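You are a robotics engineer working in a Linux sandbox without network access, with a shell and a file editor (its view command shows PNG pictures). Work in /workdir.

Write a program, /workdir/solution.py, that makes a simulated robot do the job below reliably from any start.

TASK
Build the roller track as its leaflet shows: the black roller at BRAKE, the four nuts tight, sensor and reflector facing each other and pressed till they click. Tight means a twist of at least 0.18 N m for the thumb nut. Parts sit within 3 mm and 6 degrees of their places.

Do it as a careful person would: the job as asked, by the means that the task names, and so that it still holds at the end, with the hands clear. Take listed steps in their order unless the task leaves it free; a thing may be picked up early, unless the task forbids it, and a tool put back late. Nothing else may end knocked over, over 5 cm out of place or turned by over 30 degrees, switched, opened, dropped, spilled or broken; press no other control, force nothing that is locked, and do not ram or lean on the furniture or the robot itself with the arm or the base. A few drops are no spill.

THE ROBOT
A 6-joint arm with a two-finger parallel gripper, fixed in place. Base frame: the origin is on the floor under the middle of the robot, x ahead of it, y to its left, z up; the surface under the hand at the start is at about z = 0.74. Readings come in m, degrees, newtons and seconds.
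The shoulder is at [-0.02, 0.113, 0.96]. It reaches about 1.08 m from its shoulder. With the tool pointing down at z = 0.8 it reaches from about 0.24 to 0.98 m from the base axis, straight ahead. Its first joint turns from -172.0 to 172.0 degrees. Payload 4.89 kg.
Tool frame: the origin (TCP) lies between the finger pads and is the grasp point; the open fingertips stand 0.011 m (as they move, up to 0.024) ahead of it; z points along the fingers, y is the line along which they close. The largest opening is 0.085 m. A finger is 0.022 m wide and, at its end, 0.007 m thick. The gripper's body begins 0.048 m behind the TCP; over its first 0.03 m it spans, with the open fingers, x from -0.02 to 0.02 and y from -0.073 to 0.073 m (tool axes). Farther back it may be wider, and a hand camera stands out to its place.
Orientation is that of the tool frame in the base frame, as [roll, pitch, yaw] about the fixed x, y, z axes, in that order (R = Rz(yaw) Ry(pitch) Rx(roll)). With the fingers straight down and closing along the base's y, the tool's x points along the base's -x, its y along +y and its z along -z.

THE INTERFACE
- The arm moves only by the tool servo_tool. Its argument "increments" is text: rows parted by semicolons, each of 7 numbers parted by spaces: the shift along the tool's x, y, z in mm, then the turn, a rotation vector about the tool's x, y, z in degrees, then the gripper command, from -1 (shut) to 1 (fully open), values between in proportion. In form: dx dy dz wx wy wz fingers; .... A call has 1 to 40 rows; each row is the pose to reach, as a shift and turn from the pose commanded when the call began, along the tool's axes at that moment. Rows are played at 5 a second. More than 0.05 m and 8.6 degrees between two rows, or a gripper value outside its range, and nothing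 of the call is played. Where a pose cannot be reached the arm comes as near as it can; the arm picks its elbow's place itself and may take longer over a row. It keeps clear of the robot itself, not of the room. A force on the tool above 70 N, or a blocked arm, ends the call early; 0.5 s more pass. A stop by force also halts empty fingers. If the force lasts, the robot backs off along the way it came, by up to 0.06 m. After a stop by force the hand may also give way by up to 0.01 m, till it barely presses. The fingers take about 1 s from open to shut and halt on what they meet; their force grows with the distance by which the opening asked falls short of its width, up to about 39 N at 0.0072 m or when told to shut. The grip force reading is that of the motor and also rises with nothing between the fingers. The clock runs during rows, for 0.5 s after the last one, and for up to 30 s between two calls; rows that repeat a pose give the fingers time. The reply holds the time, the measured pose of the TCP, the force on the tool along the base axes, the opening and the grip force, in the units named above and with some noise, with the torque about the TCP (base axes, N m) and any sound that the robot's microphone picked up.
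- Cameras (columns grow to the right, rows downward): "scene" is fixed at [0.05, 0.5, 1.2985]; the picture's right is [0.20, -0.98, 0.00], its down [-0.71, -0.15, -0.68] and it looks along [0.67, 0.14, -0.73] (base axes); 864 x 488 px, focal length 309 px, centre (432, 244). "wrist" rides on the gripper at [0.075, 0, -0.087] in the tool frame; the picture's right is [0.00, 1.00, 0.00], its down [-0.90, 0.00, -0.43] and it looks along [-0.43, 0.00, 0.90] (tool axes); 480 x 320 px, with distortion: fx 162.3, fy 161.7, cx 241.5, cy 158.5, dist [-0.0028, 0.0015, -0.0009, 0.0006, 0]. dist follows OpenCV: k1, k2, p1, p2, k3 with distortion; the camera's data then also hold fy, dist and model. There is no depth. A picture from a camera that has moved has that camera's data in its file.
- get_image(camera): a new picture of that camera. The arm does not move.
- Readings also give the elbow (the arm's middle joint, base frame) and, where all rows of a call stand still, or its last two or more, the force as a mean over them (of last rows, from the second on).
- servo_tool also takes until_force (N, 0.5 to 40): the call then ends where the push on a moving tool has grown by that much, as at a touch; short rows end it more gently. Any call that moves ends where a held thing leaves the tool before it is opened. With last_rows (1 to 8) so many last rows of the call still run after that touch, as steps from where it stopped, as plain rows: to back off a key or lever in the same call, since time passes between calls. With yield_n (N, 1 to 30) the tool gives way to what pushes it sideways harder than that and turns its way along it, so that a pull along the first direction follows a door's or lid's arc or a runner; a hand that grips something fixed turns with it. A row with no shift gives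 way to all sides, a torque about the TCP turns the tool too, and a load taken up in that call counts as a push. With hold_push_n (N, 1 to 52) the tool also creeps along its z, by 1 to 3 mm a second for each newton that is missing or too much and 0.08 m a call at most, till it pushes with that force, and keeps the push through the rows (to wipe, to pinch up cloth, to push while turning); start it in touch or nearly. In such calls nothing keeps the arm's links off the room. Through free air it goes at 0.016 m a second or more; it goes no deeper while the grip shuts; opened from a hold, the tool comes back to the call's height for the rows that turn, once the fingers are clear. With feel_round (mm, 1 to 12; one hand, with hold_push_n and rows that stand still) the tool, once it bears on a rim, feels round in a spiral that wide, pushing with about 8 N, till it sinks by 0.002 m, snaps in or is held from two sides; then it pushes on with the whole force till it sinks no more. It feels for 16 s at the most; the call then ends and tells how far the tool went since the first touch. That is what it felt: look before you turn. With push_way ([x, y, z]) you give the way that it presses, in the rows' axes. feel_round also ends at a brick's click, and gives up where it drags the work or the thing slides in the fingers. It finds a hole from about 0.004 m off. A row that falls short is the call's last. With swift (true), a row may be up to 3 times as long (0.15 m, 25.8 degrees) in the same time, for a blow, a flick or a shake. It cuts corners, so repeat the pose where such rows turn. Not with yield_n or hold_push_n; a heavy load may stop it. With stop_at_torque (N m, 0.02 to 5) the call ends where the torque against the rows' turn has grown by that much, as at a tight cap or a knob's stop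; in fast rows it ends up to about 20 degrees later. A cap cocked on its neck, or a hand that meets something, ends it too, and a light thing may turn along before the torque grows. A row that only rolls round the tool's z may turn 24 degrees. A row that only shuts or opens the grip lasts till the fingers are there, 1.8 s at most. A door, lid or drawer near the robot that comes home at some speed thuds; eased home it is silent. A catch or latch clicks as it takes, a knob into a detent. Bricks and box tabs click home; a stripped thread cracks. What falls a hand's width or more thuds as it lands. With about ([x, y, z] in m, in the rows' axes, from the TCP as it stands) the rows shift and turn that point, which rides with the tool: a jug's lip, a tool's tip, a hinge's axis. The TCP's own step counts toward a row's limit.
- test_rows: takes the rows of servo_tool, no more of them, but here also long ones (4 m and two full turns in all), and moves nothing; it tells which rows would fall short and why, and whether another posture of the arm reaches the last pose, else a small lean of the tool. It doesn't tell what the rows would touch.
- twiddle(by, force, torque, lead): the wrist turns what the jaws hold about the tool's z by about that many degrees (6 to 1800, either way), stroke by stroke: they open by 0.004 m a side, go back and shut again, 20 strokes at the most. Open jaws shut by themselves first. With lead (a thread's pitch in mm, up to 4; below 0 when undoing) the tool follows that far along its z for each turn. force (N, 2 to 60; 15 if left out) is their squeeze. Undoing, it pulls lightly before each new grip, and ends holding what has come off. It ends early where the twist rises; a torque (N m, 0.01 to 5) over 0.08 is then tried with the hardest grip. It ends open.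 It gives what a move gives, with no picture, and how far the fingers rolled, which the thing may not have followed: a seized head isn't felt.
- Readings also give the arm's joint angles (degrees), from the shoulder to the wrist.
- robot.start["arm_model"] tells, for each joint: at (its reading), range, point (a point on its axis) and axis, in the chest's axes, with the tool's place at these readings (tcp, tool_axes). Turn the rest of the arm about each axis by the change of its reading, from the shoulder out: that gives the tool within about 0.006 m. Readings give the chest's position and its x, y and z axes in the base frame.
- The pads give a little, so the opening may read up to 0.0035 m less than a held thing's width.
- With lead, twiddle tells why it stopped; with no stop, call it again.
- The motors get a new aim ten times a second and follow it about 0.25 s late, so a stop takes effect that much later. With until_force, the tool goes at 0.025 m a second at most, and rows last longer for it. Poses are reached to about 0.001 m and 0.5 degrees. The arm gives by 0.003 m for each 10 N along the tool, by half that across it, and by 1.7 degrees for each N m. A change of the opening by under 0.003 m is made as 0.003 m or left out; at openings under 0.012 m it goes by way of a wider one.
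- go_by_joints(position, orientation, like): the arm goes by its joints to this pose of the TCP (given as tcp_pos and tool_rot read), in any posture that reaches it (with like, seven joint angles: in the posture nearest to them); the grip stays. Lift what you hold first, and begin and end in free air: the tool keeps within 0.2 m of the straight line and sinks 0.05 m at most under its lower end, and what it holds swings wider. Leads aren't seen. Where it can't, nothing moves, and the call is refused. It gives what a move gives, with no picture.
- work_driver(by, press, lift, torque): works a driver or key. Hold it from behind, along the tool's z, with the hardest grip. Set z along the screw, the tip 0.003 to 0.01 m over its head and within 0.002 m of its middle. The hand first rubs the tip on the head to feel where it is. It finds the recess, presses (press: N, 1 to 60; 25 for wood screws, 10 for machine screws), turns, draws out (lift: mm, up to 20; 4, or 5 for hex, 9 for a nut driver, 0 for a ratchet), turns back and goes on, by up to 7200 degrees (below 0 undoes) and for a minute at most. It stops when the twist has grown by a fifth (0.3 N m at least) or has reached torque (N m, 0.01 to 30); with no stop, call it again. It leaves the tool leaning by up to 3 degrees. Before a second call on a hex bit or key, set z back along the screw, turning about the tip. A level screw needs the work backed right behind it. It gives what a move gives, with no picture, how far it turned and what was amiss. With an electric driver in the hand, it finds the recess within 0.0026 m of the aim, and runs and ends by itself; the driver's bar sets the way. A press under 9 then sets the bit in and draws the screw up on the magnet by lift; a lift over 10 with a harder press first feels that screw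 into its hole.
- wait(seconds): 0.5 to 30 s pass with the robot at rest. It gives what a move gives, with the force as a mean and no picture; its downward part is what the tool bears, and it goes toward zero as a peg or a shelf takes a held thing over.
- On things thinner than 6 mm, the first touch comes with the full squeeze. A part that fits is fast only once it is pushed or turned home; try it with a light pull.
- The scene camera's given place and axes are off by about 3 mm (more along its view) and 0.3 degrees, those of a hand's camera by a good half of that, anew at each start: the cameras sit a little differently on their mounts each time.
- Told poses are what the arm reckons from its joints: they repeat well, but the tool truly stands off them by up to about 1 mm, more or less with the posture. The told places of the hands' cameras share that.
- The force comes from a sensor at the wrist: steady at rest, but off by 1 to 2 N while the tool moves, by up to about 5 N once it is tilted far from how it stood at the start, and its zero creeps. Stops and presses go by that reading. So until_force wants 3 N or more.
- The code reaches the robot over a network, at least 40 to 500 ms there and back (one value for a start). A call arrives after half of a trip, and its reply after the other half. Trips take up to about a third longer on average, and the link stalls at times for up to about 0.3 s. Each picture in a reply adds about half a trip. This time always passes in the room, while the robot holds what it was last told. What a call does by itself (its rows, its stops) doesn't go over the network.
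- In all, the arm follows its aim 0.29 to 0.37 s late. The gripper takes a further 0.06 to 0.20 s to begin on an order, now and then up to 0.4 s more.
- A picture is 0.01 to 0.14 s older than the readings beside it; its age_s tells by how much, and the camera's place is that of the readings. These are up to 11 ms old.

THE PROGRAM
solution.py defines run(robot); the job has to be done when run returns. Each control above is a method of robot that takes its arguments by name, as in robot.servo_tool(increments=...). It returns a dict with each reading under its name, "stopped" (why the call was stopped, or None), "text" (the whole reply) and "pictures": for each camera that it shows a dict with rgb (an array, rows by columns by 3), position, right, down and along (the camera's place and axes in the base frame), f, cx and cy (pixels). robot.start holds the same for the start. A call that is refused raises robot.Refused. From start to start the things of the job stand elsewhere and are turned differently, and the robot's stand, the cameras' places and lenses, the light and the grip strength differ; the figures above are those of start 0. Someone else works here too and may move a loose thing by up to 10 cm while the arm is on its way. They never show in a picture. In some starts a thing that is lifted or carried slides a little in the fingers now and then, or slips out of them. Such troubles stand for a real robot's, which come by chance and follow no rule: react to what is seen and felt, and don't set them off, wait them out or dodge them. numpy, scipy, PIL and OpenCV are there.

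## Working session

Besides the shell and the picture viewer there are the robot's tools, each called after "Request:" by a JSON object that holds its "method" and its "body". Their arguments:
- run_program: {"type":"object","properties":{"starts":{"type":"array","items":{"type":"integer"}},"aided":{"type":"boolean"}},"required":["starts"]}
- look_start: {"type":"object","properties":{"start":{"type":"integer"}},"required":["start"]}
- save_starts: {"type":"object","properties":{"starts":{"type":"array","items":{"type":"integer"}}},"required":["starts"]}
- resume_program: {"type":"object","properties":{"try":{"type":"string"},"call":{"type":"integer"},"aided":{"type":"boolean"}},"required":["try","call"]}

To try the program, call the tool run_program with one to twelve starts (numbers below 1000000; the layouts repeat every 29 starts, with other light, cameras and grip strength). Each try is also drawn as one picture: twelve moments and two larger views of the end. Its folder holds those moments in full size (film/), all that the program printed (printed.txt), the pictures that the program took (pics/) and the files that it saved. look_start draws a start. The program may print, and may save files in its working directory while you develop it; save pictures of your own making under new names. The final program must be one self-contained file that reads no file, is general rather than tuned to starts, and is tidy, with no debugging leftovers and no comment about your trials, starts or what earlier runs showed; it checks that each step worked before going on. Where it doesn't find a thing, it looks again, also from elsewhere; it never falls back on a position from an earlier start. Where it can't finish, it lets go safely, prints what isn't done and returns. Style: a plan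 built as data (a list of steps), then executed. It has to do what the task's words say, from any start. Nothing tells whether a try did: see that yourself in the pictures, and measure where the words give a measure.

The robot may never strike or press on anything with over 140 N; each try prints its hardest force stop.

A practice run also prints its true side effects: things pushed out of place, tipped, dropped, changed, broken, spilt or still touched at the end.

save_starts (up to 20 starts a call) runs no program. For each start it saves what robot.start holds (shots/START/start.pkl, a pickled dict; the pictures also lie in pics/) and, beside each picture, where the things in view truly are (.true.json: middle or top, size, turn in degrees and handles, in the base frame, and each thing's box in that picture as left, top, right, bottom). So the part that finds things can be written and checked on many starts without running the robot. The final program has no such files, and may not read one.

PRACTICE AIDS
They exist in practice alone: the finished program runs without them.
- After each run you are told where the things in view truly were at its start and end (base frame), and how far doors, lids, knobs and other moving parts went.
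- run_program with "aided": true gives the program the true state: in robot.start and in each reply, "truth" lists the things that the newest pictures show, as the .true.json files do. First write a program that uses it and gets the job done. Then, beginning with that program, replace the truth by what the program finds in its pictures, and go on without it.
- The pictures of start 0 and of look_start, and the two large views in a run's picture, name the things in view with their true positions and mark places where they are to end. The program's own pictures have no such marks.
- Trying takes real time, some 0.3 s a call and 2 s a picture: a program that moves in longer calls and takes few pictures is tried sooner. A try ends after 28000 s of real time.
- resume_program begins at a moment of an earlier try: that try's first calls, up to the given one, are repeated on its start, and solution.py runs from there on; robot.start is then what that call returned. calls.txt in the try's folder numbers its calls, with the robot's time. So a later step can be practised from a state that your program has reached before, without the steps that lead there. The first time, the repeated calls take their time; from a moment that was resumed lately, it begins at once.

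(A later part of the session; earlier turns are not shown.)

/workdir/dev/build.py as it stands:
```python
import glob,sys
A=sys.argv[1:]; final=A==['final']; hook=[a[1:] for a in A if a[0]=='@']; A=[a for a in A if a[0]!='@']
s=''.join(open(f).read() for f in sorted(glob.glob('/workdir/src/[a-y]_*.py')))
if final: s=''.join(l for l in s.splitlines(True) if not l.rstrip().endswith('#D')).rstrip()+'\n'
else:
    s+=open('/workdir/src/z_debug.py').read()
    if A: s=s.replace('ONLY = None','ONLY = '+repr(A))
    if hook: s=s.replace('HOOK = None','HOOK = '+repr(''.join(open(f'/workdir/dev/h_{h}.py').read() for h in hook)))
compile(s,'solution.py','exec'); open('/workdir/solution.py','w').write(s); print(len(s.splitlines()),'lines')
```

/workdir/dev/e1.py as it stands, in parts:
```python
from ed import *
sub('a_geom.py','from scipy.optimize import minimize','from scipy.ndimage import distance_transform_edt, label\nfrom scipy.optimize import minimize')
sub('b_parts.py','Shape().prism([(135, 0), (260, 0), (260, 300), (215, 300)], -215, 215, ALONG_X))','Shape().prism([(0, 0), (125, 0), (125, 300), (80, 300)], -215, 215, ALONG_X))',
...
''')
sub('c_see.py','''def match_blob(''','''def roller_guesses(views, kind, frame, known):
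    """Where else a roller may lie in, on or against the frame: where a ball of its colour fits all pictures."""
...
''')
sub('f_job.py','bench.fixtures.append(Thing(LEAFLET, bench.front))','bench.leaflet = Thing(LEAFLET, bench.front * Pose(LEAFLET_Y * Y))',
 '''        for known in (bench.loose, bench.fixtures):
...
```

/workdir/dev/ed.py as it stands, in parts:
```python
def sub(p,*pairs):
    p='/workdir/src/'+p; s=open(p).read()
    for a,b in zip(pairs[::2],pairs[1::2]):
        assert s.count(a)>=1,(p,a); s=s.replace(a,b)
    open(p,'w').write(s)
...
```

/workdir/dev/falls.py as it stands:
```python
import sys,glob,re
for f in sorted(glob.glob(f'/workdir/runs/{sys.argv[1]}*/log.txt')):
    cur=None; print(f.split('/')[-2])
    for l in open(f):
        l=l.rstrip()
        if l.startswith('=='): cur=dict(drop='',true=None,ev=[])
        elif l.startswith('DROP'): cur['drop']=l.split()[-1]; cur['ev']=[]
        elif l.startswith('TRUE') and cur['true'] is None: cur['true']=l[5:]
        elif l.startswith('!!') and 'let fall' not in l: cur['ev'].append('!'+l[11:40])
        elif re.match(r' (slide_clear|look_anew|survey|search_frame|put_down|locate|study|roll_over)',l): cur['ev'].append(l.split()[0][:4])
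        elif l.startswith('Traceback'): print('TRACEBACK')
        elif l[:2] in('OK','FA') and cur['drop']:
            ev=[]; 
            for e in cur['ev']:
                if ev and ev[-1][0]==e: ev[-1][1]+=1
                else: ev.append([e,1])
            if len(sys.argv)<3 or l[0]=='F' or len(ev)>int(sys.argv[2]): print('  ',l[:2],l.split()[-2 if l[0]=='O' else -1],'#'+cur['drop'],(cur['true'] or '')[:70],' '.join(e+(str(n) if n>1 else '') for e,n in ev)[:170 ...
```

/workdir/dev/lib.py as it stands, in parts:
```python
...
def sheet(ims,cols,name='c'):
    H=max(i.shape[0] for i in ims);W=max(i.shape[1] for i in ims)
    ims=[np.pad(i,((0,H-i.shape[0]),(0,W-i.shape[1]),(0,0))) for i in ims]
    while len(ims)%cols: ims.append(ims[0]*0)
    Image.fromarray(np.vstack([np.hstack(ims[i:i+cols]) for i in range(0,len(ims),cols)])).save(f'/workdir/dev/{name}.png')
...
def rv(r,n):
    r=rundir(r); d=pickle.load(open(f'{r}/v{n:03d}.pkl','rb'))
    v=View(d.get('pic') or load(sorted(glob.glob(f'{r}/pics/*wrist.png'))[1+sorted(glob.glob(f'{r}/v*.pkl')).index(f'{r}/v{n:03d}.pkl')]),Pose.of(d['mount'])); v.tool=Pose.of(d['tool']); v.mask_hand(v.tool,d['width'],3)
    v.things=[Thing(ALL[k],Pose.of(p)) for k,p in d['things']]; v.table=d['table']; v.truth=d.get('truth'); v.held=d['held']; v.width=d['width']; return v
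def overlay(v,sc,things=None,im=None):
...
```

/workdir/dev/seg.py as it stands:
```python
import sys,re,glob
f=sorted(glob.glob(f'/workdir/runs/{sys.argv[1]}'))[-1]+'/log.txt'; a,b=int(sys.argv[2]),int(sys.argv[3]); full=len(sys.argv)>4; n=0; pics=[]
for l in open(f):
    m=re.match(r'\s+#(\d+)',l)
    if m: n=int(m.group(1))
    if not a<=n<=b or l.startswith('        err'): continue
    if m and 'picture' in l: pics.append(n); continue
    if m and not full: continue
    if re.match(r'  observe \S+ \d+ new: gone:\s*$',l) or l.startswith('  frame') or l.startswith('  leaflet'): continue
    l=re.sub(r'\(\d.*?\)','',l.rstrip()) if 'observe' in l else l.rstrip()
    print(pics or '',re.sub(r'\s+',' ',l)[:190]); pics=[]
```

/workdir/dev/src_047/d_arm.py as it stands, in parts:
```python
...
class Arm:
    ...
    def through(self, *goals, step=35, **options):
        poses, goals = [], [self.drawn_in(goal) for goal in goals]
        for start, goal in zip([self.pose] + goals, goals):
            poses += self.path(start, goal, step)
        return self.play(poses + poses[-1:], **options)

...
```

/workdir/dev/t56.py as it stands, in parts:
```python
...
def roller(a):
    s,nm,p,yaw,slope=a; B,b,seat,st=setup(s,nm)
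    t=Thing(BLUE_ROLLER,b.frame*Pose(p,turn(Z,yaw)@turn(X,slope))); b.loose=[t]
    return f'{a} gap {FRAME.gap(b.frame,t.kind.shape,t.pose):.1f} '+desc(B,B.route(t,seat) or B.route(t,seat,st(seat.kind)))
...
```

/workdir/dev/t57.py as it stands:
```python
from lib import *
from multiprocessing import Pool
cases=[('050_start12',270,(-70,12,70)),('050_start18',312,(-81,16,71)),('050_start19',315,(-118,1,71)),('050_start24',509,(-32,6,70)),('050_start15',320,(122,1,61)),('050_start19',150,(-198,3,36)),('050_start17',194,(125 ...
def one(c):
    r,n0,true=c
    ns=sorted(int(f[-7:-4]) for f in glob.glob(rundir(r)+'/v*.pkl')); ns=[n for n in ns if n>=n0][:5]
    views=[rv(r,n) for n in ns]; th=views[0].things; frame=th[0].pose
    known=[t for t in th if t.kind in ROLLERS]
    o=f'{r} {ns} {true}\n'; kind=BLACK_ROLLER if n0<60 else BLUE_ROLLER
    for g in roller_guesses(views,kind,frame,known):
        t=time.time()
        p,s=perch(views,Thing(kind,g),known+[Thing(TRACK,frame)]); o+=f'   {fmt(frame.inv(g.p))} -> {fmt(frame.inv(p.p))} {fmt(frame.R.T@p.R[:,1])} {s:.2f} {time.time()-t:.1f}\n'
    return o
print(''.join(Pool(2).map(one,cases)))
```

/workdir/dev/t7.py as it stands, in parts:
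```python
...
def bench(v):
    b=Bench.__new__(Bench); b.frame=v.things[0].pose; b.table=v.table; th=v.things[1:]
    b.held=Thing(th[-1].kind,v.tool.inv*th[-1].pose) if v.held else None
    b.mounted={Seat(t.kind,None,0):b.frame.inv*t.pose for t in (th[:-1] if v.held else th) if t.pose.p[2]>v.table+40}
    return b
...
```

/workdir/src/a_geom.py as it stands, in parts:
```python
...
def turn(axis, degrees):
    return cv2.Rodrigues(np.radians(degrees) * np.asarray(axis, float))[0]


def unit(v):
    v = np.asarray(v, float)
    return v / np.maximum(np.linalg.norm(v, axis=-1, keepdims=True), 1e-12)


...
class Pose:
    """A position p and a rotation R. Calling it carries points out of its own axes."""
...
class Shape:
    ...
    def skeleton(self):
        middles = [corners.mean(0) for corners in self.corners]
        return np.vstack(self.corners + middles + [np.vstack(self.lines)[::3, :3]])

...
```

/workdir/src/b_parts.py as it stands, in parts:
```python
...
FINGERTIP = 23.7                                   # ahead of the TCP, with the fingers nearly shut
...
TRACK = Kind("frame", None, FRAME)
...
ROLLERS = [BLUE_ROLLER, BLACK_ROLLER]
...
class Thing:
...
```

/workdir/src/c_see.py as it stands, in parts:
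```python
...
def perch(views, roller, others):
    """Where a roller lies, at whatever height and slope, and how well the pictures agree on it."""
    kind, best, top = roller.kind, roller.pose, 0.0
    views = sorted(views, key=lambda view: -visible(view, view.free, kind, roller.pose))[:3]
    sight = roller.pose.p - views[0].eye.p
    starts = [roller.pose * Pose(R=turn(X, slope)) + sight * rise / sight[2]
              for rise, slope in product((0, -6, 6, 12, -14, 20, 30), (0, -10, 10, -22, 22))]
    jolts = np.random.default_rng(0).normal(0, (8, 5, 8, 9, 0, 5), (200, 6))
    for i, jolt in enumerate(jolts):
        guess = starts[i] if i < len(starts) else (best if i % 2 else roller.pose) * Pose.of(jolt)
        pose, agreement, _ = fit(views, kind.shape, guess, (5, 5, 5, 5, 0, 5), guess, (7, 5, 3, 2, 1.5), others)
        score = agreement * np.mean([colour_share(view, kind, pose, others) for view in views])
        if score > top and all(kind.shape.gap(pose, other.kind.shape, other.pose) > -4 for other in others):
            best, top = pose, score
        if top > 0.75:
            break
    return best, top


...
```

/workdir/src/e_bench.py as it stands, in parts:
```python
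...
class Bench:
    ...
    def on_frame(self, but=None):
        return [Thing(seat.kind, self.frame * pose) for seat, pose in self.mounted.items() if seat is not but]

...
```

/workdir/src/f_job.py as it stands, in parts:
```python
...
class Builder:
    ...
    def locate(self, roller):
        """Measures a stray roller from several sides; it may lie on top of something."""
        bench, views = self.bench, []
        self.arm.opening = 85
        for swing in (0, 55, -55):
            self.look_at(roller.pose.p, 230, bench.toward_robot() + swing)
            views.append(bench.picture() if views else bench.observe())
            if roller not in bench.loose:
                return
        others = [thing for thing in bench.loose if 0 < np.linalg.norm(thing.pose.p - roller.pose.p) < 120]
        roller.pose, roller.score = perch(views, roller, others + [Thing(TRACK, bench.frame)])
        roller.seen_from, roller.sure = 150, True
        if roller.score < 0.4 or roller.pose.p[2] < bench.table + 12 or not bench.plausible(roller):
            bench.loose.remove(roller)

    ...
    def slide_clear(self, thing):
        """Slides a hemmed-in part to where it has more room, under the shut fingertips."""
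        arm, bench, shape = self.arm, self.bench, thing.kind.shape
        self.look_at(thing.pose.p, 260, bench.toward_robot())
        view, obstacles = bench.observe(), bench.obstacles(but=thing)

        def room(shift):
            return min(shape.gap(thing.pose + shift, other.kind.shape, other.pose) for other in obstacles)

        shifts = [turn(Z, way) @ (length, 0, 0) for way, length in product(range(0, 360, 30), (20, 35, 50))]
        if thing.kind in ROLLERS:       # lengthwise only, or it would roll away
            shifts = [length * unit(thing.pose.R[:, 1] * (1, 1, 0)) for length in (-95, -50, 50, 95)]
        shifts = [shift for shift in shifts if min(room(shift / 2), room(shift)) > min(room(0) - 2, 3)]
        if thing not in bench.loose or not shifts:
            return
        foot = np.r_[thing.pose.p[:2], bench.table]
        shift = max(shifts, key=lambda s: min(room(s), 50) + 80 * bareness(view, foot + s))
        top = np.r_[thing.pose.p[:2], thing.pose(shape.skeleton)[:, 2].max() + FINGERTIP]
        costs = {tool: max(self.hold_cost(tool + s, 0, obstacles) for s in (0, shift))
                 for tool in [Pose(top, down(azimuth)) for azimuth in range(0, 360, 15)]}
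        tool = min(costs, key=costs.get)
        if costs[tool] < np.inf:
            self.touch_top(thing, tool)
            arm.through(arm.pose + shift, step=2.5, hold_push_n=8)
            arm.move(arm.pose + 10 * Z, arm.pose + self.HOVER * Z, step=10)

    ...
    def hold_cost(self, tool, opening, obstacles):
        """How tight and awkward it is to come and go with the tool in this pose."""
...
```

Request:
{"method": "run_program", "body": {"starts": [12,16,17,18,19,24,25,26], "aided": true}}

```text
start 12: the program ran to its end; ended at 1080 s after 456 calls; force stops 0; side effects: none; picture: runs/051_start12/film.png
truly, at the start (base frame, m): track frame middle [0.56, 0.605, 0.784], turned -38.0 degrees; black brake roller middle [0.343, 0.829, 0.761], turned -75.0 degrees; blue roller middle [0.311, 0.944, 0.761], turned -75.0 degrees; blue roller middle [0.327, 0.886, 0.761], turned -75.0 degrees; blue roller middle [0.358, 0.771, 0.761], turned -75.0 degrees; blue roller middle [0.734, 0.419, 0.761], turned -18.0 degrees; blue roller middle [0.791, 0.401, 0.761], turned -18.0 degrees; blue roller middle [0.848, 0.383, 0.761], turned -18.0 degrees; guide rail middle [0.437, 0.413, 0.748], turned 139.0 degrees; guide rail middle [0.431, 0.504, 0.748], turned -40.0 degrees; end stop middle [0.63, 0.205, 0.758], turned -54.0 degrees; thumb nut middle [0.219, 0.623, 0.747], turned -15.0 degrees; thumb nut middle [0.714, 0.159, 0.747], turned 156.0 degrees; thumb nut middle [0.247, 0.673, 0.747], turned -163.0 degrees; thumb nut middle [0.791, 0.243, 0.747], turned 4.0 degrees; light sensor middle [0.631, 0.336, 0.751], turned -25.0 degrees
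truly, at the end (base frame, m): track frame middle [0.56, 0.605, 0.784], turned -38.0 degrees; black brake roller middle [0.445, 0.696, 0.787], turned 142.0 degrees; blue roller middle [0.517, 0.638, 0.787], turned 142.0 degrees; blue roller middle [0.663, 0.525, 0.787], turned -38.0 degrees; blue roller middle [0.483, 0.668, 0.787], turned -38.0 degrees; blue roller middle [0.555, 0.61, 0.787], turned -38.0 degrees; blue roller middle [0.591, 0.582, 0.787], turned 142.0 degrees; blue roller middle [0.626, 0.554, 0.787], turned -38.0 degrees; guide rail middle [0.437, 0.413, 0.748], turned 139.0 degrees; guide rail middle [0.431, 0.504, 0.748], turned -40.0 degrees; end stop middle [0.63, 0.205, 0.758], turned -54.0 degrees; thumb nut middle [0.219, 0.623, 0.747], turned -15.0 degrees; thumb nut middle [0.714, 0.159, 0.747], turned 156.0 degrees; thumb nut middle [0.247, 0.673, 0.747], turned -163.0 degrees; thumb nut middle [0.791, 0.243, 0.747], turned 4.0 degrees; light sensor middle [0.641, 0.328, 0.751], turned -19.0 degrees

start 16: the program ran to its end; ended at 1598 s after 606 calls; force stops 0; side effects: none; picture: runs/051_start16/film.png
truly, at the start (base frame, m): track frame middle [0.561, 0.604, 0.784], turned 137.0 degrees; black brake roller middle [0.293, 0.838, 0.761], turned -47.0 degrees; blue roller middle [0.211, 0.926, 0.761], turned -47.0 degrees; blue roller middle [0.252, 0.882, 0.761], turned -47.0 degrees; blue roller middle [0.333, 0.794, 0.761], turned -47.0 degrees; blue roller middle [0.787, 0.418, 0.761], turned -53.0 degrees; blue roller middle [0.823, 0.37, 0.761], turned -53.0 degrees; blue roller middle [0.858, 0.321, 0.761], turned -53.0 degrees; guide rail middle [0.373, 0.429, 0.748], turned -44.0 degrees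; guide rail middle [0.428, 0.491, 0.748], turned -34.0 degrees; end stop middle [0.738, 0.104, 0.758], turned 166.0 degrees; thumb nut middle [0.246, 0.568, 0.747], turned 162.0 degrees; thumb nut middle [0.654, 0.345, 0.747], turned 41.0 degrees; thumb nut middle [0.309, 0.633, 0.747], turned 162.0 degrees; thumb nut middle [0.775, 0.263, 0.747], turned -165.0 degrees; light sensor middle [0.611, 0.314, 0.751], turned -71.0 degrees
truly, at the end (base frame, m): track frame middle [0.561, 0.604, 0.784], turned 137.0 degrees; black brake roller middle [0.669, 0.505, 0.787], turned -43.0 degrees; blue roller middle [0.533, 0.63, 0.787], turned -43.0 degrees; blue roller middle [0.601, 0.568, 0.787], turned -43.0 degrees; blue roller middle [0.635, 0.536, 0.787], turned -43.0 degrees; blue roller middle [0.616, 0.551, 0.805], turned -43.0 degrees; blue roller middle [1.061, 0.659, 0.755], turned -135.0 degrees; blue roller middle [0.566, 0.597, 0.787], turned -43.0 degrees; guide rail middle [0.373, 0.429, 0.748], turned -44.0 degrees; guide rail middle [0.428, 0.491, 0.748], turned -34.0 degrees; end stop middle [0.738, 0.104, 0.758], turned 166.0 degrees; thumb nut middle [0.246, 0.568, 0.747], turned 162.0 degrees; thumb nut middle [0.644, 0.344, 0.747], turned -87.0 degrees; thumb nut middle [0.309, 0.633, 0.747], turned 162.0 degrees; thumb nut middle [0.775, 0.263, 0.747], turned -165.0 degrees; light sensor middle [0.611, 0.314, 0.751], turned -71.0 degrees
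FAIL lay in the blue roller 5

start 17: the program ran to its end; ended at 1394 s after 529 calls; force stops 0; side effects: none; picture: runs/051_start17/film.png
truly, at the start (base frame, m): track frame middle [0.641, 0.538, 0.784], turned -44.0 degrees; black brake roller middle [0.449, 0.822, 0.761], turned -60.0 degrees; blue roller middle [0.389, 0.926, 0.761], turned -60.0 degrees; blue roller middle [0.419, 0.874, 0.761], turned -60.0 degrees; blue roller middle [0.479, 0.77, 0.761], turned -60.0 degrees; blue roller middle [0.848, 0.386, 0.761], turned -30.0 degrees; blue roller middle [0.9, 0.356, 0.761], turned -30.0 degrees; blue roller middle [0.952, 0.326, 0.761], turned -30.0 degrees; guide rail middle [0.44, 0.387, 0.748], turned -47.0 degrees; guide rail middle [0.503, 0.436, 0.748], turned -44.0 degrees; end stop middle [0.911, 0.121, 0.758], turned 170.0 degrees; thumb nut middle [0.297, 0.511, 0.747], turned 136.0 degrees; thumb nut middle [0.795, 0.132, 0.747], turned 99.0 degrees; thumb nut middle [0.353, 0.599, 0.747], turned -116.0 degrees; thumb nut middle [0.721, 0.092, 0.747], turned -69.0 degrees; light sensor middle [0.684, 0.223, 0.751], turned -152.0 degrees
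truly, at the end (base frame, m): track frame middle [0.641, 0.538, 0.784], turned -44.0 degrees; black brake roller middle [0.537, 0.64, 0.787], turned 136.0 degrees; blue roller middle [0.604, 0.576, 0.787], turned -44.0 degrees; blue roller middle [0.702, 0.48, 0.787], turned -44.0 degrees; blue roller middle [0.637, 0.544, 0.787], turned -44.0 degrees; blue roller middle [0.57, 0.607, 0.787], turned -44.0 degrees; blue roller middle [0.669, 0.51, 0.787], turned 136.0 degrees; blue roller middle [0.735, 0.448, 0.787], turned -44.0 degrees; guide rail middle [0.44, 0.387, 0.748], turned -47.0 degrees; guide rail middle [0.503, 0.436, 0.748], turned -44.0 degrees; end stop middle [0.911, 0.121, 0.758], turned 170.0 degrees; thumb nut middle [0.297, 0.511, 0.747], turned 136.0 degrees; thumb nut middle [0.795, 0.132, 0.747], turned 99.0 degrees; thumb nut middle [0.353, 0.599, 0.747], turned -116.0 degrees; thumb nut middle [0.721, 0.092, 0.747], turned -69.0 degrees; light sensor middle [0.685, 0.223, 0.751], turned -151.0 degrees

start 18: the program ran to its end; ended at 1612 s after 599 calls; force stops 0; side effects: none; picture: runs/051_start18/film.png
truly, at the start (base frame, m): track frame middle [0.468, 0.603, 0.784], turned -42.0 degrees; black brake roller middle [0.265, 0.877, 0.761], turned -53.0 degrees; blue roller middle [0.193, 0.973, 0.761], turned -53.0 degrees; blue roller middle [0.229, 0.925, 0.761], turned -53.0 degrees; blue roller middle [0.3, 0.829, 0.761], turned -53.0 degrees; blue roller middle [0.69, 0.469, 0.761], turned -40.0 degrees; blue roller middle [0.736, 0.43, 0.761], turned -40.0 degrees; blue roller middle [0.781, 0.391, 0.761], turned -40.0 degrees; guide rail middle [0.26, 0.482, 0.748], turned 132.0 degrees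; guide rail middle [0.351, 0.469, 0.748], turned -49.0 degrees; end stop middle [0.693, 0.155, 0.758], turned 143.0 degrees; thumb nut middle [0.196, 0.71, 0.747], turned -147.0 degrees; thumb nut middle [0.564, 0.201, 0.747], turned 59.0 degrees; thumb nut middle [0.214, 0.657, 0.747], turned 84.0 degrees; thumb nut middle [0.7, 0.295, 0.747], turned -132.0 degrees; light sensor middle [0.534, 0.322, 0.751], turned -67.0 degrees
truly, at the end (base frame, m): track frame middle [0.466, 0.601, 0.784], turned -43.0 degrees; black brake roller middle [0.36, 0.7, 0.787], turned 137.0 degrees; blue roller middle [0.393, 0.67, 0.787], turned -43.0 degrees; blue roller middle [0.494, 0.575, 0.787], turned -43.0 degrees; blue roller middle [0.528, 0.545, 0.787], turned -43.0 degrees; blue roller middle [0.425, 0.638, 0.787], turned 137.0 degrees; blue roller middle [0.461, 0.607, 0.787], turned -43.0 degrees; blue roller middle [0.562, 0.512, 0.787], turned -43.0 degrees; guide rail middle [0.26, 0.482, 0.748], turned 132.0 degrees; guide rail middle [0.351, 0.469, 0.748], turned -49.0 degrees; end stop middle [0.693, 0.155, 0.758], turned 143.0 degrees; thumb nut middle [0.196, 0.71, 0.747], turned -147.0 degrees; thumb nut middle [0.564, 0.201, 0.747], turned 59.0 degrees; thumb nut middle [0.214, 0.657, 0.747], turned 84.0 degrees; thumb nut middle [0.7, 0.295, 0.747], turned -132.0 degrees; light sensor middle [0.535, 0.322, 0.751], turned -65.0 degrees

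start 19: the program ran to its end; ended at 2588 s after 739 calls; force stops 0; side effects: none; picture: runs/051_start19/film.png
truly, at the start (base frame, m): track frame middle [0.528, 0.593, 0.784], turned -40.0 degrees; black brake roller middle [0.296, 0.801, 0.761], turned -42.0 degrees; blue roller middle [0.206, 0.881, 0.761], turned -42.0 degrees; blue roller middle [0.251, 0.841, 0.761], turned -42.0 degrees; blue roller middle [0.34, 0.761, 0.761], turned -42.0 degrees; blue roller middle [0.699, 0.434, 0.761], turned -43.0 degrees; blue roller middle [0.742, 0.393, 0.761], turned -43.0 degrees; blue roller middle [0.786, 0.352, 0.761], turned -43.0 degrees; guide rail middle [0.411, 0.356, 0.748], turned -42.0 degrees; guide rail middle [0.395, 0.495, 0.748], turned -53.0 degrees; end stop middle [0.86, 0.272, 0.758], turned 126.0 degrees; thumb nut middle [0.279, 0.519, 0.747], turned 165.0 degrees; thumb nut middle [0.61, 0.177, 0.747], turned 96.0 degrees; thumb nut middle [0.206, 0.55, 0.747], turned -104.0 degrees; thumb nut middle [0.714, 0.232, 0.747], turned -143.0 degrees; light sensor middle [0.552, 0.295, 0.751], turned 112.0 degrees
truly, at the end (base frame, m): track frame middle [0.528, 0.593, 0.784], turned -40.0 degrees; black brake roller middle [0.382, 0.718, 0.755], turned 140.0 degrees; blue roller middle [0.206, 0.881, 0.761], turned -42.0 degrees; blue roller middle [0.251, 0.841, 0.761], turned -42.0 degrees; blue roller middle [0.34, 0.761, 0.761], turned -42.0 degrees; blue roller middle [0.699, 0.434, 0.761], turned -43.0 degrees; blue roller middle [0.742, 0.393, 0.761], turned -43.0 degrees; blue roller middle [0.786, 0.352, 0.761], turned -43.0 degrees; guide rail middle [0.411, 0.356, 0.748], turned -42.0 degrees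; guide rail middle [0.395, 0.495, 0.748], turned -53.0 degrees; end stop middle [0.86, 0.272, 0.758], turned 126.0 degrees; thumb nut middle [0.279, 0.519, 0.747], turned 165.0 degrees; thumb nut middle [0.61, 0.177, 0.747], turned 96.0 degrees; thumb nut middle [0.206, 0.55, 0.747], turned -104.0 degrees; thumb nut middle [0.714, 0.232, 0.747], turned -143.0 degrees; light sensor middle [0.552, 0.295, 0.751], turned 112.0 degrees
FAIL lay in the black roller at BRAKE

start 24: the program ran to its end; ended at 1065 s after 439 calls; force stops 0; side effects: none; picture: runs/051_start24/film.png
truly, at the start (base frame, m): track frame middle [0.588, 0.516, 0.784], turned -46.0 degrees; black brake roller middle [0.413, 0.763, 0.761], turned -43.0 degrees; blue roller middle [0.325, 0.846, 0.761], turned -43.0 degrees; blue roller middle [0.369, 0.805, 0.761], turned -43.0 degrees; blue roller middle [0.456, 0.722, 0.761], turned -43.0 degrees; blue roller middle [0.751, 0.355, 0.761], turned -44.0 degrees; blue roller middle [0.794, 0.314, 0.761], turned -44.0 degrees; blue roller middle [0.837, 0.272, 0.761], turned -44.0 degrees; guide rail middle [0.477, 0.262, 0.748], turned -39.0 degrees; guide rail middle [0.455, 0.403, 0.748], turned -58.0 degrees; end stop middle [0.896, 0.196, 0.758], turned 148.0 degrees; thumb nut middle [0.235, 0.573, 0.747], turned -96.0 degrees; thumb nut middle [0.687, 0.139, 0.747], turned 60.0 degrees; thumb nut middle [0.362, 0.64, 0.747], turned 125.0 degrees; thumb nut middle [0.787, 0.081, 0.747], turned 70.0 degrees; light sensor middle [0.61, 0.273, 0.751], turned 93.0 degrees
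truly, at the end (base frame, m): track frame middle [0.588, 0.517, 0.784], turned -46.0 degrees; black brake roller middle [0.487, 0.622, 0.787], turned -46.0 degrees; blue roller middle [0.486, 0.672, 0.792], turned 53.0 degrees; blue roller middle [0.583, 0.522, 0.787], turned -46.0 degrees; blue roller middle [0.446, 0.714, 0.761], turned -45.0 degrees; blue roller middle [0.615, 0.489, 0.787], turned 134.0 degrees; blue roller middle [0.518, 0.587, 0.787], turned 134.0 degrees; blue roller middle [0.551, 0.555, 0.787], turned -46.0 degrees; guide rail middle [0.477, 0.262, 0.748], turned -39.0 degrees; guide rail middle [0.461, 0.46, 0.748], turned -59.0 degrees; end stop middle [0.896, 0.196, 0.758], turned 148.0 degrees; thumb nut middle [0.235, 0.573, 0.747], turned -96.0 degrees; thumb nut middle [0.687, 0.139, 0.747], turned 60.0 degrees; thumb nut middle [0.362, 0.64, 0.747], turned 125.0 degrees; thumb nut middle [0.787, 0.081, 0.747], turned 70.0 degrees; reflector middle [0.752, 0.183, 0.75], turned -32.0 degrees
FAIL lay in the blue roller 5

start 25: the program ran to its end; ended at 1218 s after 489 calls; force stops 0; side effects: none; picture: runs/051_start25/film.png
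truly, at the start (base frame, m): track frame middle [0.629, 0.53, 0.784], turned -46.0 degrees; black brake roller middle [0.338, 0.708, 0.761], turned -72.0 degrees; blue roller middle [0.301, 0.822, 0.761], turned -72.0 degrees; blue roller middle [0.319, 0.765, 0.761], turned -72.0 degrees; blue roller middle [0.356, 0.651, 0.761], turned -72.0 degrees; blue roller middle [0.815, 0.351, 0.761], turned -42.0 degrees; blue roller middle [0.86, 0.311, 0.761], turned -42.0 degrees; blue roller middle [0.905, 0.271, 0.761], turned -42.0 degrees; guide rail middle [0.493, 0.346, 0.748], turned -43.0 degrees; guide rail middle [0.514, 0.455, 0.748], turned -43.0 degrees; end stop middle [0.739, 0.094, 0.758], turned 88.0 degrees; thumb nut middle [0.238, 0.613, 0.747], turned -135.0 degrees; thumb nut middle [0.809, 0.024, 0.747], turned 142.0 degrees; thumb nut middle [0.386, 0.504, 0.747], turned -30.0 degrees; thumb nut middle [0.767, 0.228, 0.747], turned 126.0 degrees; light sensor middle [0.673, 0.262, 0.751], turned 167.0 degrees
truly, at the end (base frame, m): track frame middle [0.629, 0.53, 0.784], turned -46.0 degrees; black brake roller middle [0.526, 0.634, 0.787], turned 134.0 degrees; blue roller middle [0.719, 0.437, 0.787], turned 134.0 degrees; blue roller middle [0.687, 0.47, 0.787], turned 134.0 degrees; blue roller middle [0.655, 0.502, 0.787], turned 134.0 degrees; blue roller middle [0.559, 0.601, 0.787], turned 134.0 degrees; blue roller middle [0.623, 0.535, 0.787], turned 134.0 degrees; blue roller middle [0.591, 0.57, 0.787], turned -46.0 degrees; guide rail middle [0.493, 0.346, 0.748], turned -43.0 degrees; guide rail middle [0.514, 0.455, 0.748], turned -43.0 degrees; end stop middle [0.739, 0.094, 0.758], turned 88.0 degrees; thumb nut middle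 [0.238, 0.613, 0.747], turned -135.0 degrees; thumb nut middle [0.809, 0.024, 0.747], turned 142.0 degrees; thumb nut middle [0.386, 0.504, 0.747], turned -30.0 degrees; thumb nut middle [0.767, 0.228, 0.747], turned 126.0 degrees; light sensor middle [0.673, 0.262, 0.751], turned 167.0 degrees

start 26: the program ran to its end; ended at 2150 s after 785 calls; force stops 0; side effects: none; picture: runs/051_start26/film.png
truly, at the start (base frame, m): track frame middle [0.652, 0.528, 0.784], turned -45.0 degrees; black brake roller middle [0.429, 0.834, 0.761], turned -24.0 degrees; blue roller middle [0.32, 0.883, 0.761], turned -24.0 degrees; blue roller middle [0.374, 0.858, 0.761], turned -24.0 degrees; blue roller middle [0.483, 0.809, 0.761], turned -24.0 degrees; blue roller middle [0.82, 0.373, 0.761], turned -47.0 degrees; blue roller middle [0.861, 0.329, 0.761], turned -47.0 degrees; blue roller middle [0.901, 0.285, 0.761], turned -47.0 degrees; guide rail middle [0.529, 0.3, 0.748], turned -48.0 degrees; guide rail middle [0.507, 0.45, 0.748], turned -46.0 degrees; end stop middle [0.967, 0.175, 0.758], turned -106.0 degrees; thumb nut middle [0.297, 0.617, 0.747], turned 27.0 degrees; thumb nut middle [0.721, 0.15, 0.747], turned 42.0 degrees; thumb nut middle [0.395, 0.492, 0.747], turned -160.0 degrees; thumb nut middle [0.726, 0.289, 0.747], turned 26.0 degrees; light sensor middle [0.65, 0.296, 0.751], turned -117.0 degrees
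truly, at the end (base frame, m): track frame middle [0.652, 0.528, 0.784], turned -45.0 degrees; black brake roller middle [0.549, 0.631, 0.787], turned 135.0 degrees; blue roller middle [0.679, 0.502, 0.787], turned -45.0 degrees; blue roller middle [0.647, 0.534, 0.787], turned -45.0 degrees; blue roller middle [0.712, 0.469, 0.787], turned 135.0 degrees; blue roller middle [0.743, 0.436, 0.787], turned 135.0 degrees; blue roller middle [0.582, 0.599, 0.787], turned -45.0 degrees; blue roller middle [0.614, 0.567, 0.787], turned -45.0 degrees; guide rail middle [0.529, 0.3, 0.748], turned -48.0 degrees; guide rail middle [0.507, 0.45, 0.748], turned -46.0 degrees; end stop middle [0.967, 0.175, 0.758], turned -106.0 degrees; thumb nut middle [0.297, 0.617, 0.747], turned 27.0 degrees; thumb nut middle [0.721, 0.15, 0.747], turned 42.0 degrees; thumb nut middle [0.395, 0.492, 0.747], turned -160.0 degrees; thumb nut middle [0.664, 0.261, 0.753], turned -36.0 degrees; light sensor middle [0.649, 0.297, 0.751], turned -117.0 degrees
```

```bash
cd /workdir/dev; python3 falls.py 051 2 | cut -c1-260
```

```text
051_start12
   OK 5 #342 [] sear loca look loca
051_start16
   OK 1 #87 [([-200, -10, 15], -10, 90)] sear loca look
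051_start17
   OK BRAKE #31 [([-198, 50, 15], 177, 90)] sear loca put_ loca
   OK 5 #340 [([193, 38, 15], -180, 90)] sear loca look loca look
051_start18
   OK BRAKE #31 [([-196, 28, 15], 179, 90)] sear loca look surv sear loca slid look surv sear loca
   OK 4 #307 [([-198, 44, 15], 177, 90), ([199, 40, 15], -180, 90)] sear loca look
   OK 5 #396 [([-27, 16, 71], -146, 96), ([199, 40, 15], -180, 90)] sear loca !the blue roller sits badly in sear loca
   OK 6 #541 [([206, -140, 15], -10, 90)] sear loca look loca2
051_start19
   FA BRAKE #31 [([-194, 1, 15], -180, 90)] sear loca look surv sear loca slid look surv sear loca slid look surv sear loca slid look surv sear loca slid look surv sear loca slid look surv sear loca slid look surv 
051_start24
   OK 2 #153 [([195, -1, 15], -179, 90)] sear loca look loca
   OK 4 #274 [([-183, 36, 53], 105, 134), ([195, -2, 15], -179, 90)] sear loca !the fingers met something at  sear loca slid look loca put_ loca
051_start25
   OK 4 #273 [([-36, -11, 71], -176, 84)] sear loca !the blue roller sits badly in sear loca
   OK 6 #423 [([-215, -6, 15], -159, 90)] sear loca look loca
051_start26
   OK 1 #87 [([196, 19, 15], -180, 90)] sear loca look loca
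   OK 3 #215 [([-197, 40, 15], 1, 90), ([196, 19, 15], -180, 90)] sear loca look
```

```bash
cd /workdir/dev; python3 falls.py 051_start16 | cut -c1-200; python3 falls.py 051_start24 | cut -c1-200; python3 seg.py 051_start24 395 440 | cut -c1-170 | tail -32; python3 seg.py 051_start19 54 135 | cut -c1-150 | head -32
```

```text
051_start16
   OK BRAKE #31 [([115, 4, 70], 178, 85)] sear loca
   OK 1 #87 [([-200, -10, 15], -10, 90)] sear loca look
   OK 2 #147 [([-200, -10, 15], -10, 90), ([-332, -379, 15], 87, 90)] sear
   OK 3 #197 [([-218, -9, 15], 173, 90), ([-332, -379, 15], 87, 90), ([-267, 67, 25 sear loca
   OK 4 #259 [([-76, 1, 65], 179, 90), ([-332, -379, 15], 87, 90)] sear
051_start24
   OK BRAKE #31 [([-239, 5, 50], 3, 90)] sear loca
   OK 1 #93 [([124, 0, 56], 148, 98)] sear loca
   OK 2 #153 [([195, -1, 15], -179, 90)] sear loca look loca
   OK 3 #219 [([-133, 14, 72], 11, 95), ([195, -2, 15], -179, 90)] sear loca
   OK 4 #274 [([-183, 36, 53], 105, 134), ([195, -2, 15], -179, 90)] sear loca !the fingers met something at  sear loca slid look loca put_ loca
 !! TROUBLE the fingers met something at the blue roller
  recover
[401, 403] TRUE [([-184, 35, 53], 105, 134)]
  mount blue roller
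  route 5.8s blue roller [-241. 41. 20.] [(8, 3, 6.0), (15, -22, 6.0)]
  take
[405] !! TROUBLE the fingers met something at the blue roller
  recover
[413]  observe 0.9s 12 new: blue roller[-601 -140 21]0.62 guide rail[ -92 -122 8]0.63 gone:
[415] TRUE [([-184, 33, 52], 103, 133)]
  mount blue roller
  locate
[417]  observe 0.3s 11 new: gone: blue roller[-601 -140 21]0.62
  route 5.2s blue roller [-241. 40. 20.] [(0, 6, 8.5), (15, -22, 8.5)]
  take
[419, 421] !! TROUBLE the fingers met something at the blue roller
  recover
[429, 431] TRUE [([-184, 34, 52], 101, 134)]
  mount blue roller
  route 2.4s blue roller [-240. 33. 20.] [(8, 10, 0.0), (15, -22, 0.0)]
  take
[433] !! TROUBLE the fingers met something at the blue roller
 FAIL lay in the blue roller 5
 END 1065.1 439 276.587843181
[54, 56, 58]  route 5.9s black roller [-194. 1. 15.] None
  stations
[60]  route 6.7s black roller [-194. 1. 15.] None
  look_anew
[62]  observe 0.4s 15 new: blue roller[-254 7 21]0.83 gone:
  survey
[64, 66, 68]  observe 0.5s 15 new: thumb nut[ 374 -154 7]0.94 gone: thumb nut[ 368 -152 13]0.47
  search_frame
[70, 72, 74, 76, 78]  guess [-191.22 1.39 13.25] [-192.41 0.30 15.06] 0.75
  guess [9.71 9.87 95.19] [8.58 24.20 81.49] 0.36
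  locate
[80, 82, 84]  route 6.4s black roller [-194. 1. 15.] None
  stations
[86]  route 7.5s black roller [-194. 1. 15.] None
  slide_clear
[88]  look_anew
[90]  observe 0.2s 15 new: blue roller[-254 6 21]0.82 gone:
  survey
[92, 94, 96]  search_frame
[98, 100, 102, 104, 106]  guess [-190.93 -2.69 15.74] [-192.06 0.04 15.78] 0.77
  guess [8.83 10.24 95.55] [20.06 40.24 52.18] 0.41
  locate
[108, 110, 112]  route 5.9s black roller [-194. 1. 15.] None
  stations
[114]  route 7.5s black roller [-194. 1. 15.] None
  slide_clear
[116]  look_anew
[118]  observe 0.5s 15 new: blue roller[-254 6 21]0.85 gone:
  survey
[120, 122, 124]  search_frame
[126, 128, 130, 132, 134]  guess [-191.59 1.40 12.60] [-192.31 0.04 15.07] 0.75
  guess [7.37 9.56 95.74] [15.14 18.72 78.52] 0.43
```

```bash
cd /workdir/dev; python3 seg.py 051_start16 270 420 | cut -c1-170 | head -70
```

```text
[270]  shows 0.25 0.0 [-1.19 3.04 0.90 -0.38 -0.00 0.00]
  search_frame
[272, 274, 276, 278, 280]  guess [-63.89 4.87 80.10] [-53.46 -2.95 67.29] 0.4
  route 1.7s blue roller [-476. 4. 21.] [(8, 31, 0.0), (31, 1, 0.0)]
  take
[282, 288]  held 0.85 0.96 [0.59 0.61 0.16 0.00 -0.91 -0.02]
  insert blue roller
[290]  held 0.83 0.96 [0.73 0.63 -0.18 0.00 -0.62 0.11]
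  check blue roller
[298]  shows 0.88 0.97 [-1.18 -2.16 -0.59 -0.22 0.00 -0.09]
 OK lay in the blue roller 4 56
 == lay in the blue roller 5
  mount blue roller
  survey
[300, 302, 304]  search_frame
[306, 308, 310, 312, 314]  guess [-63.12 5.24 80.68] [-54.97 0.61 62.46] 0.38
  survey
[316, 318, 320]  survey
[322, 324, 326]  survey
[328, 330, 332]  search_frame
[334, 336, 338, 340, 342]  guess [-63.49 5.13 80.56] [-63.46 6.16 79.39] 0.35
  survey
[344, 346, 348]  survey
[350, 352, 354] !! TROUBLE no blue roller is to be seen
  recover
[359, 361] TRUE [([-76, 1, 65], 179, 90), ([-332, -379, 15], 87, 90)]
  mount blue roller
  survey
[363, 365, 367]  search_frame
[369, 371, 373, 375, 377]  guess [-62.34 3.93 80.56] [-60.83 4.15 78.73] 0.37
  guess [-7.49 -2.68 82.42] [-9.38 0.88 65.30] 0.53
  locate
[379, 381, 383]  route 12.6s blue roller [ 7. 3. 48.] None
  stations
[385]  route 14.6s blue roller [ 7. 3. 48.] None
  look_anew
[387]  survey
[389, 391, 393]  search_frame
[395, 397, 399, 401, 403]  guess [-62.54 4.81 80.75] [-52.41 -4.09 68.88] 0.37
  survey
[405]  observe 0.2s 10 new: guide rail[290 224 8]0.77 gone:
[407, 409]  observe 0.7s 9 new: gone: guide rail[290 224 8]0.77
  survey
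[411, 413, 415]  survey
```

```bash
cd /workdir/dev; cat t56.py | head -40; python3 seg.py 051_start19 84 90 full | cut -c1-200; python3 - <<'E'
from lib import *
vs=[rv('051_start19',n) for n in (80,88)]
rm=os.system('rm -f c.png'); sheet([overlay(v,1.6 if 0 else 2)[:, 100:900] for v in vs],2)
E
```

```text
from lib import *
import types
from multiprocessing import Pool
def setup(s,nm):
    T=json.load(open(glob.glob(f'/workdir/shots/{s}/pics/*scene.true.json')[0])); T=T if isinstance(T,list) else T.get('things',T)
    B=Builder(types.SimpleNamespace(start=pickle.load(open(f'/workdir/shots/{s}/start.pkl','rb')))); b,arm=B.bench,B.arm
    t=[t for t in T if 'frame' in t['name']][0]
    b.frame=Pose([*(1000*np.array(t['centre'][:2])),740],turn(Z,t['yaw'])); b.front=b.frame*Pose(R=turn(Z,0 if b.frame.R[:,1]@b.frame.p>0 else 180))
    b.leaflet=Thing(LEAFLET,b.front*Pose(150*Y))
    farthest = [(x, y, STUD_TOP + 45) for x, y in STUDS] + [(PEG_X, y, PEG_TOP + 60) for y in (-PEG_Y, PEG_Y)]
    ex=max(arm.posture(Pose(p, down(0)))[0] for p in b.frame(farthest)) - arm.STRETCH
    if ex>-6: b.frame=b.frame+(min(ex+14,47)-4)*unit((arm.shoulder-b.frame.p)*(1,1,0))
    seats=[x[2] for x in plan() if len(x)>2 and x[1] is Builder.mount]
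    for x in seats[:nm]: b.mounted[x]=x.pose
    spot=b.front((0,-220,0))
    st=lambda kind:[Pose(spot, turn(Z, yaw)) * rest for rest in kind.rests for yaw in range(0, 360, 30)]
    return B,b,seats[nm],st
def desc(B,ch): return str([(round(angle((p*g.tool).R[:,2],-Z)),g.cost) for p,g in ch]) if ch else 'NONE'
def roller(a):
    s,nm,p,yaw,slope=a; B,b,seat,st=setup(s,nm)
    t=Thing(BLUE_ROLLER,b.frame*Pose(p,turn(Z,yaw)@turn(X,slope))); b.loose=[t]
    return f'{a} gap {FRAME.gap(b.frame,t.kind.shape,t.pose):.1f} '+desc(B,B.route(t,seat) or B.route(t,seat,st(seat.kind)))
def nut(a):
    s,p,r=a; B,b,seat,st=setup(s,10)
    t=Thing(NUT,b.front*Pose(p)*NUT.rests[r]); b.loose=[t]
    return f'{a} '+desc(B,B.route(t,seat) or B.route(t,seat,st(seat.kind)))
if __name__=='__main__':
  with Pool(2) as P:
    if 'r' in sys.argv[1]:
      for o in P.map(roller,[(s,)+c for s in (0,4) for c in [(1,(-85,-2,15),45,0),(2,(63,-4,21),58,7),(2,(58,5,15),-44,0),(2,(85,0,15),90,0),(2,(85,20,15),80,0),(2,(85,0,15),65,0),(5,(-31,0,66),0,0),(3,(-119,-39,76),43,0),(3,(122,0,62),-6,4),(3,(130,2,46.7),0,0),(3,(205,0,15),0,0),(3,(215,0,15),0,0),(3,(0,100,15),90,0),(3,(-30,-85,15),90,0)]]): print(o)
    if 'n' in sys.argv[1]:
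      for o in P.map(nut,[(s,(x,y,0),r) for s in (0,4) for x,y,r in [(-149,136,0),(-60,136,0),(0,120,0),(-100,110,0),(-100,95,0),(120,100,1),(-60,-85,0),(-60,-95,0),(-60,-95,1),(197,19,1)]]): print(o)
[84]  route 6.4s black roller [-194. 1. 15.] None
  stations
  #85 t266 servo 14 p [0.31 -219.03 269.88] F [ 0. 0.6 -0.6] w 85.3
[86]  route 7.5s black roller [-194. 1. 15.] None
  slide_clear
  #87 t279 servo 12 p [-192.21 -35.88 162.28] F [ 0.5 -0.3 0. ] w 85.3
[88]  look_anew
  #89 t283 servo 10 p [-184.30 -12.95 117.68] F [ 0.3 -0.3 0.7] w 85.3
[90]  observe 0.2s 15 new: blue roller[-254 6 21]0.82 gone:
  survey
```

View /workdir/dev/c.png

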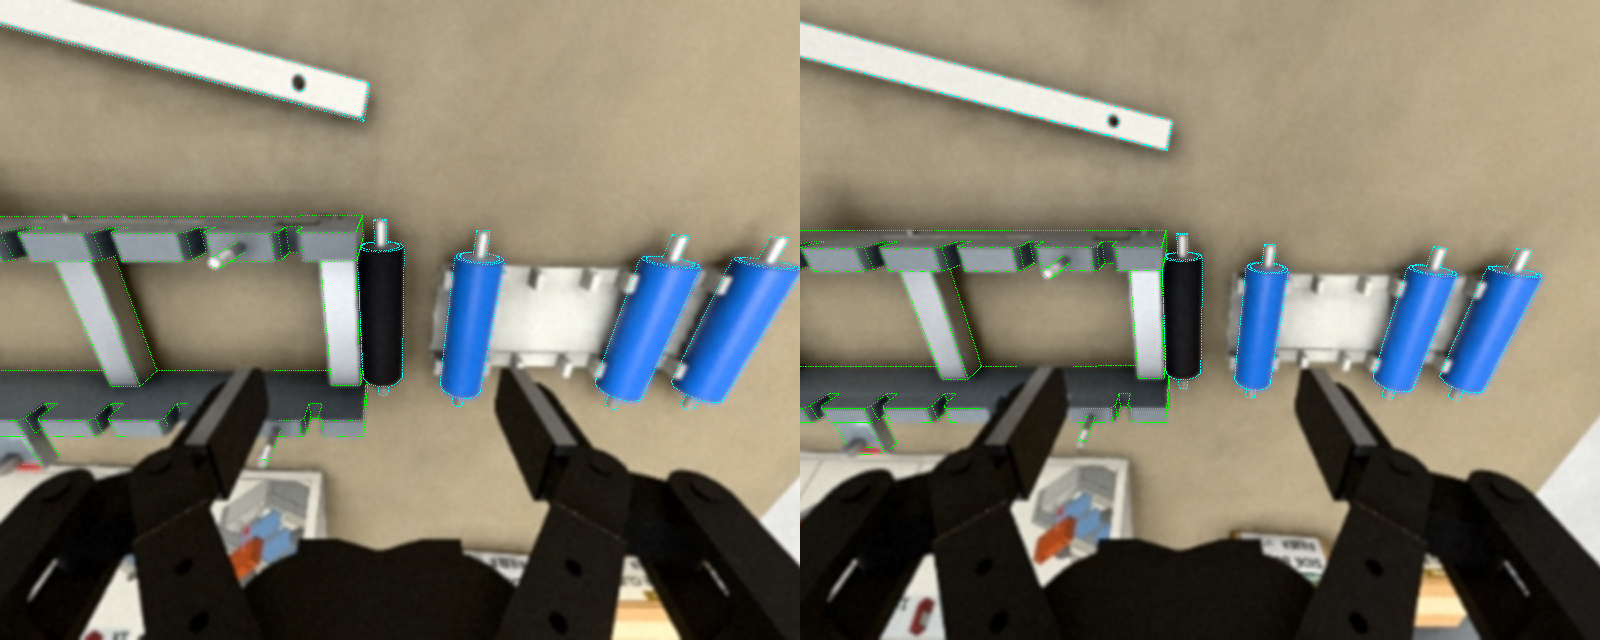

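```bash
cd /workdir/dev; cat > e.py <<'E'
from ed import *
sub('f_job.py','''        shifts = [turn(Z, way) @ (length, 0, 0) for way, length in product(range(0, 360, 30), (20, 35, 50))]
        if thing.kind in ROLLERS:       # lengthwise only, or it would roll away
            shifts = [length * unit(thing.pose.R[:, 1] * (1, 1, 0)) for length in (-95, -50, 50, 95)]
        shifts = [shift for shift in shifts if min(room(shift / 2), room(shift)) > min(room(0) - 2, 3)]
''','''        roll, along = 0 * Z, unit(thing.pose.R[:, 1] * (1, 1, 0))
        shifts = [turn(Z, way) @ (length, 0, 0) for way, length in product(range(0, 360, 30), (20, 35, 50))]
        if thing.kind in ROLLERS:       # rolled a little off what it lies against, then slid lengthwise
            roll = max((length * np.cross(along, Z) for length in (0, -8, 8)), key=room)
            shifts = [roll + length * along for length in (-95, -50, 50, 95)]
        shifts = [shift for shift in shifts if min(room((roll + shift) / 2), room(shift)) > min(room(roll) - 2, 3)]
''','''        top = np.r_[thing.pose.p[:2], thing.pose(shape.skeleton)[:, 2].max() + FINGERTIP]
        costs = {tool: max(self.hold_cost(tool + s, 0, obstacles) for s in (0, shift))
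''','''        top = np.r_[thing.pose.p[:2], thing.pose(shape.skeleton)[:, 2].max() + FINGERTIP] - roll / 2
        costs = {tool: max(self.hold_cost(tool + s, 0, obstacles) for s in (0, roll + shift))
''','''            arm.through(arm.pose + shift, step=2.5, hold_push_n=8)
''','''            arm.through(arm.pose + 2 * roll, arm.pose + roll + shift, step=2.5, hold_push_n=8)
''','''        others = [thing for thing in bench.loose if 0 < np.linalg.norm(thing.pose.p - roller.pose.p) < 120]
        roller.pose, roller.score = perch(views, roller, others + [Thing(TRACK, bench.frame)])
''','''        near = [thing for thing in bench.loose + bench.on_frame() if np.linalg.norm(thing.pose.p - roller.pose.p) < 120]
        others = [thing for thing in near if thing is not roller] + [Thing(TRACK, bench.frame)]
        roller.pose, roller.score = perch(views, roller, others)
''')
sub('c_see.py','''    jolts = np.random.default_rng(0).normal(0, (8, 5, 8, 9, 0, 5), (200, 6))
''','''    starts += [roller.pose * Pose(shift * X) + -drop * Z for shift, drop in product((-14, -7, 0, 7, 14), (9, 15))]
    jolts = np.random.default_rng(0).normal(0, (8, 5, 8, 9, 0, 5), (200, 6))
''')
E
python3 e.py; sed -i "s/^cases=.*/cases=[('051_start16',272,(-76,1,65)),('051_start16',369,(-76,1,65)),('050_start12',270,(-70,12,70)),('050_start18',312,(-81,16,71)),('050_start19',315,(-118,1,71)),('050_start15',320,(122,1,61))]/" t57.py; python3 t57.py
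```

```text
051_start16 [272, 274, 276, 278, 280] (-76, 1, 65)
   [-63.9   4.9  80.1] -> [-53.5  -3.   67.3] [-0.5  0.9 -0. ] 0.40 9.9
051_start16 [369, 371, 373, 375, 377] (-76, 1, 65)
   [-62.3   3.9  80.6] -> [-60.8   4.1  78.7] [-0.5  0.9  0. ] 0.37 10.8
   [-7.5 -2.7 82.4] -> [-4.3  2.5 68. ] [-0.  1. -0.] 0.56 9.8
050_start12 [270, 272, 274, 276, 278] (-70, 12, 70)
   [-230.7    4.6   19.2] -> [-229.9   -3.4   -4.9] [ 0.1  0.9 -0.3] 0.38 10.8
   [-62.4   2.1  80.6] -> [-71.1  12.1  72.1] [0.1 1.  0.1] 0.69 9.3
050_start18 [312, 314, 316, 318, 320] (-81, 16, 71)
   [-66.3   5.6  80.5] -> [-76.8  15.   84.8] [-0.2  1.  -0.2] 0.51 10.1
050_start19 [315, 317, 319, 321, 323] (-118, 1, 71)
   [-105.8   -0.4   80.6] -> [-116.2    0.3   72.2] [-0.  1.  0.] 0.76 5.2
   [-45.2  -2.1  82.2] -> [-48.5   4.3  68.3] [-0.   1.  -0.2] 0.36 9.9
050_start15 [320, 322, 324, 326, 328] (122, 1, 61)
   [-45.6  -1.3  81.9] -> [-32.1   3.3  68.9] [ 0.  1. -0.] 0.35 10.6
   [122.8   1.4  62.4] -> [122.    0.9  61.3] [ 0.1  1.  -0.1] 0.70 10.8
```

```bash
cd /workdir/dev; cat > e.py <<'E'
from ed import *
sub('c_see.py','''    starts += [roller.pose * Pose(shift * X) + -drop * Z for shift, drop in product((-14, -7, 0, 7, 14), (9, 15))]
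''','')
sub('a_geom.py','''        middles = [corners.mean(0) for corners in self.corners]
        return np.vstack(self.corners + middles + [np.vstack(self.lines)[::3, :3]])''','''        """Corners, points on the edges, and points half way up each solid and in its middle."""
        waists = [corners.reshape(2, -1, 3).mean(0) for corners in self.corners]
        return np.vstack(self.corners + waists + [waist.mean(0) for waist in waists] + [np.vstack(self.lines)[::3, :3]])''')
E
python3 e.py; python3 t57.py; echo 'OVER.update({k: (185, 115) for k in (RAIL, NUT, END_STOP, SENSOR, REFLECTOR)})' > h_fs.py; python3 build.py @fall @fs; awk 'length>120' ../src/[a-f]*.py | grep -v '#D'
```

```text
051_start16 [272, 274, 276, 278, 280] (-76, 1, 65)
   [-63.9   4.9  80.1] -> [-65.4   4.7  79.3] [-0.4  0.9 -0.1] 0.38 10.0
051_start16 [369, 371, 373, 375, 377] (-76, 1, 65)
   [-62.3   3.9  80.6] -> [-60.8   4.1  78.7] [-0.5  0.9  0. ] 0.37 9.7
   [-7.5 -2.7 82.4] -> [-20.1  18.3  75.7] [-0.1  1.   0. ] 0.43 9.1
050_start12 [270, 272, 274, 276, 278] (-70, 12, 70)
   [-230.7    4.6   19.2] -> [-229.9   -3.4   -4.9] [ 0.1  0.9 -0.3] 0.38 11.8
   [-62.4   2.1  80.6] -> [-71.1  12.1  72.1] [0.1 1.  0.1] 0.69 10.0
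050_start18 [312, 314, 316, 318, 320] (-81, 16, 71)
   [-66.3   5.6  80.5] -> [-76.8  15.   84.8] [-0.2  1.  -0.2] 0.51 10.2
050_start19 [315, 317, 319, 321, 323] (-118, 1, 71)
   [-105.8   -0.4   80.6] -> [-116.2    0.3   72.2] [-0.  1.  0.] 0.76 5.9
   [-45.2  -2.1  82.2] -> [-30.2   3.2  67. ] [ 0.  1. -0.] 0.35 10.3
050_start15 [320, 322, 324, 326, 328] (122, 1, 61)
   [-45.6  -1.3  81.9] -> [-32.1   3.3  68.9] [ 0.  1. -0.] 0.35 10.3
   [122.8   1.4  62.4] -> [122.    0.9  61.3] [ 0.1  1.  -0.1] 0.70 10.8

1741 lines
```

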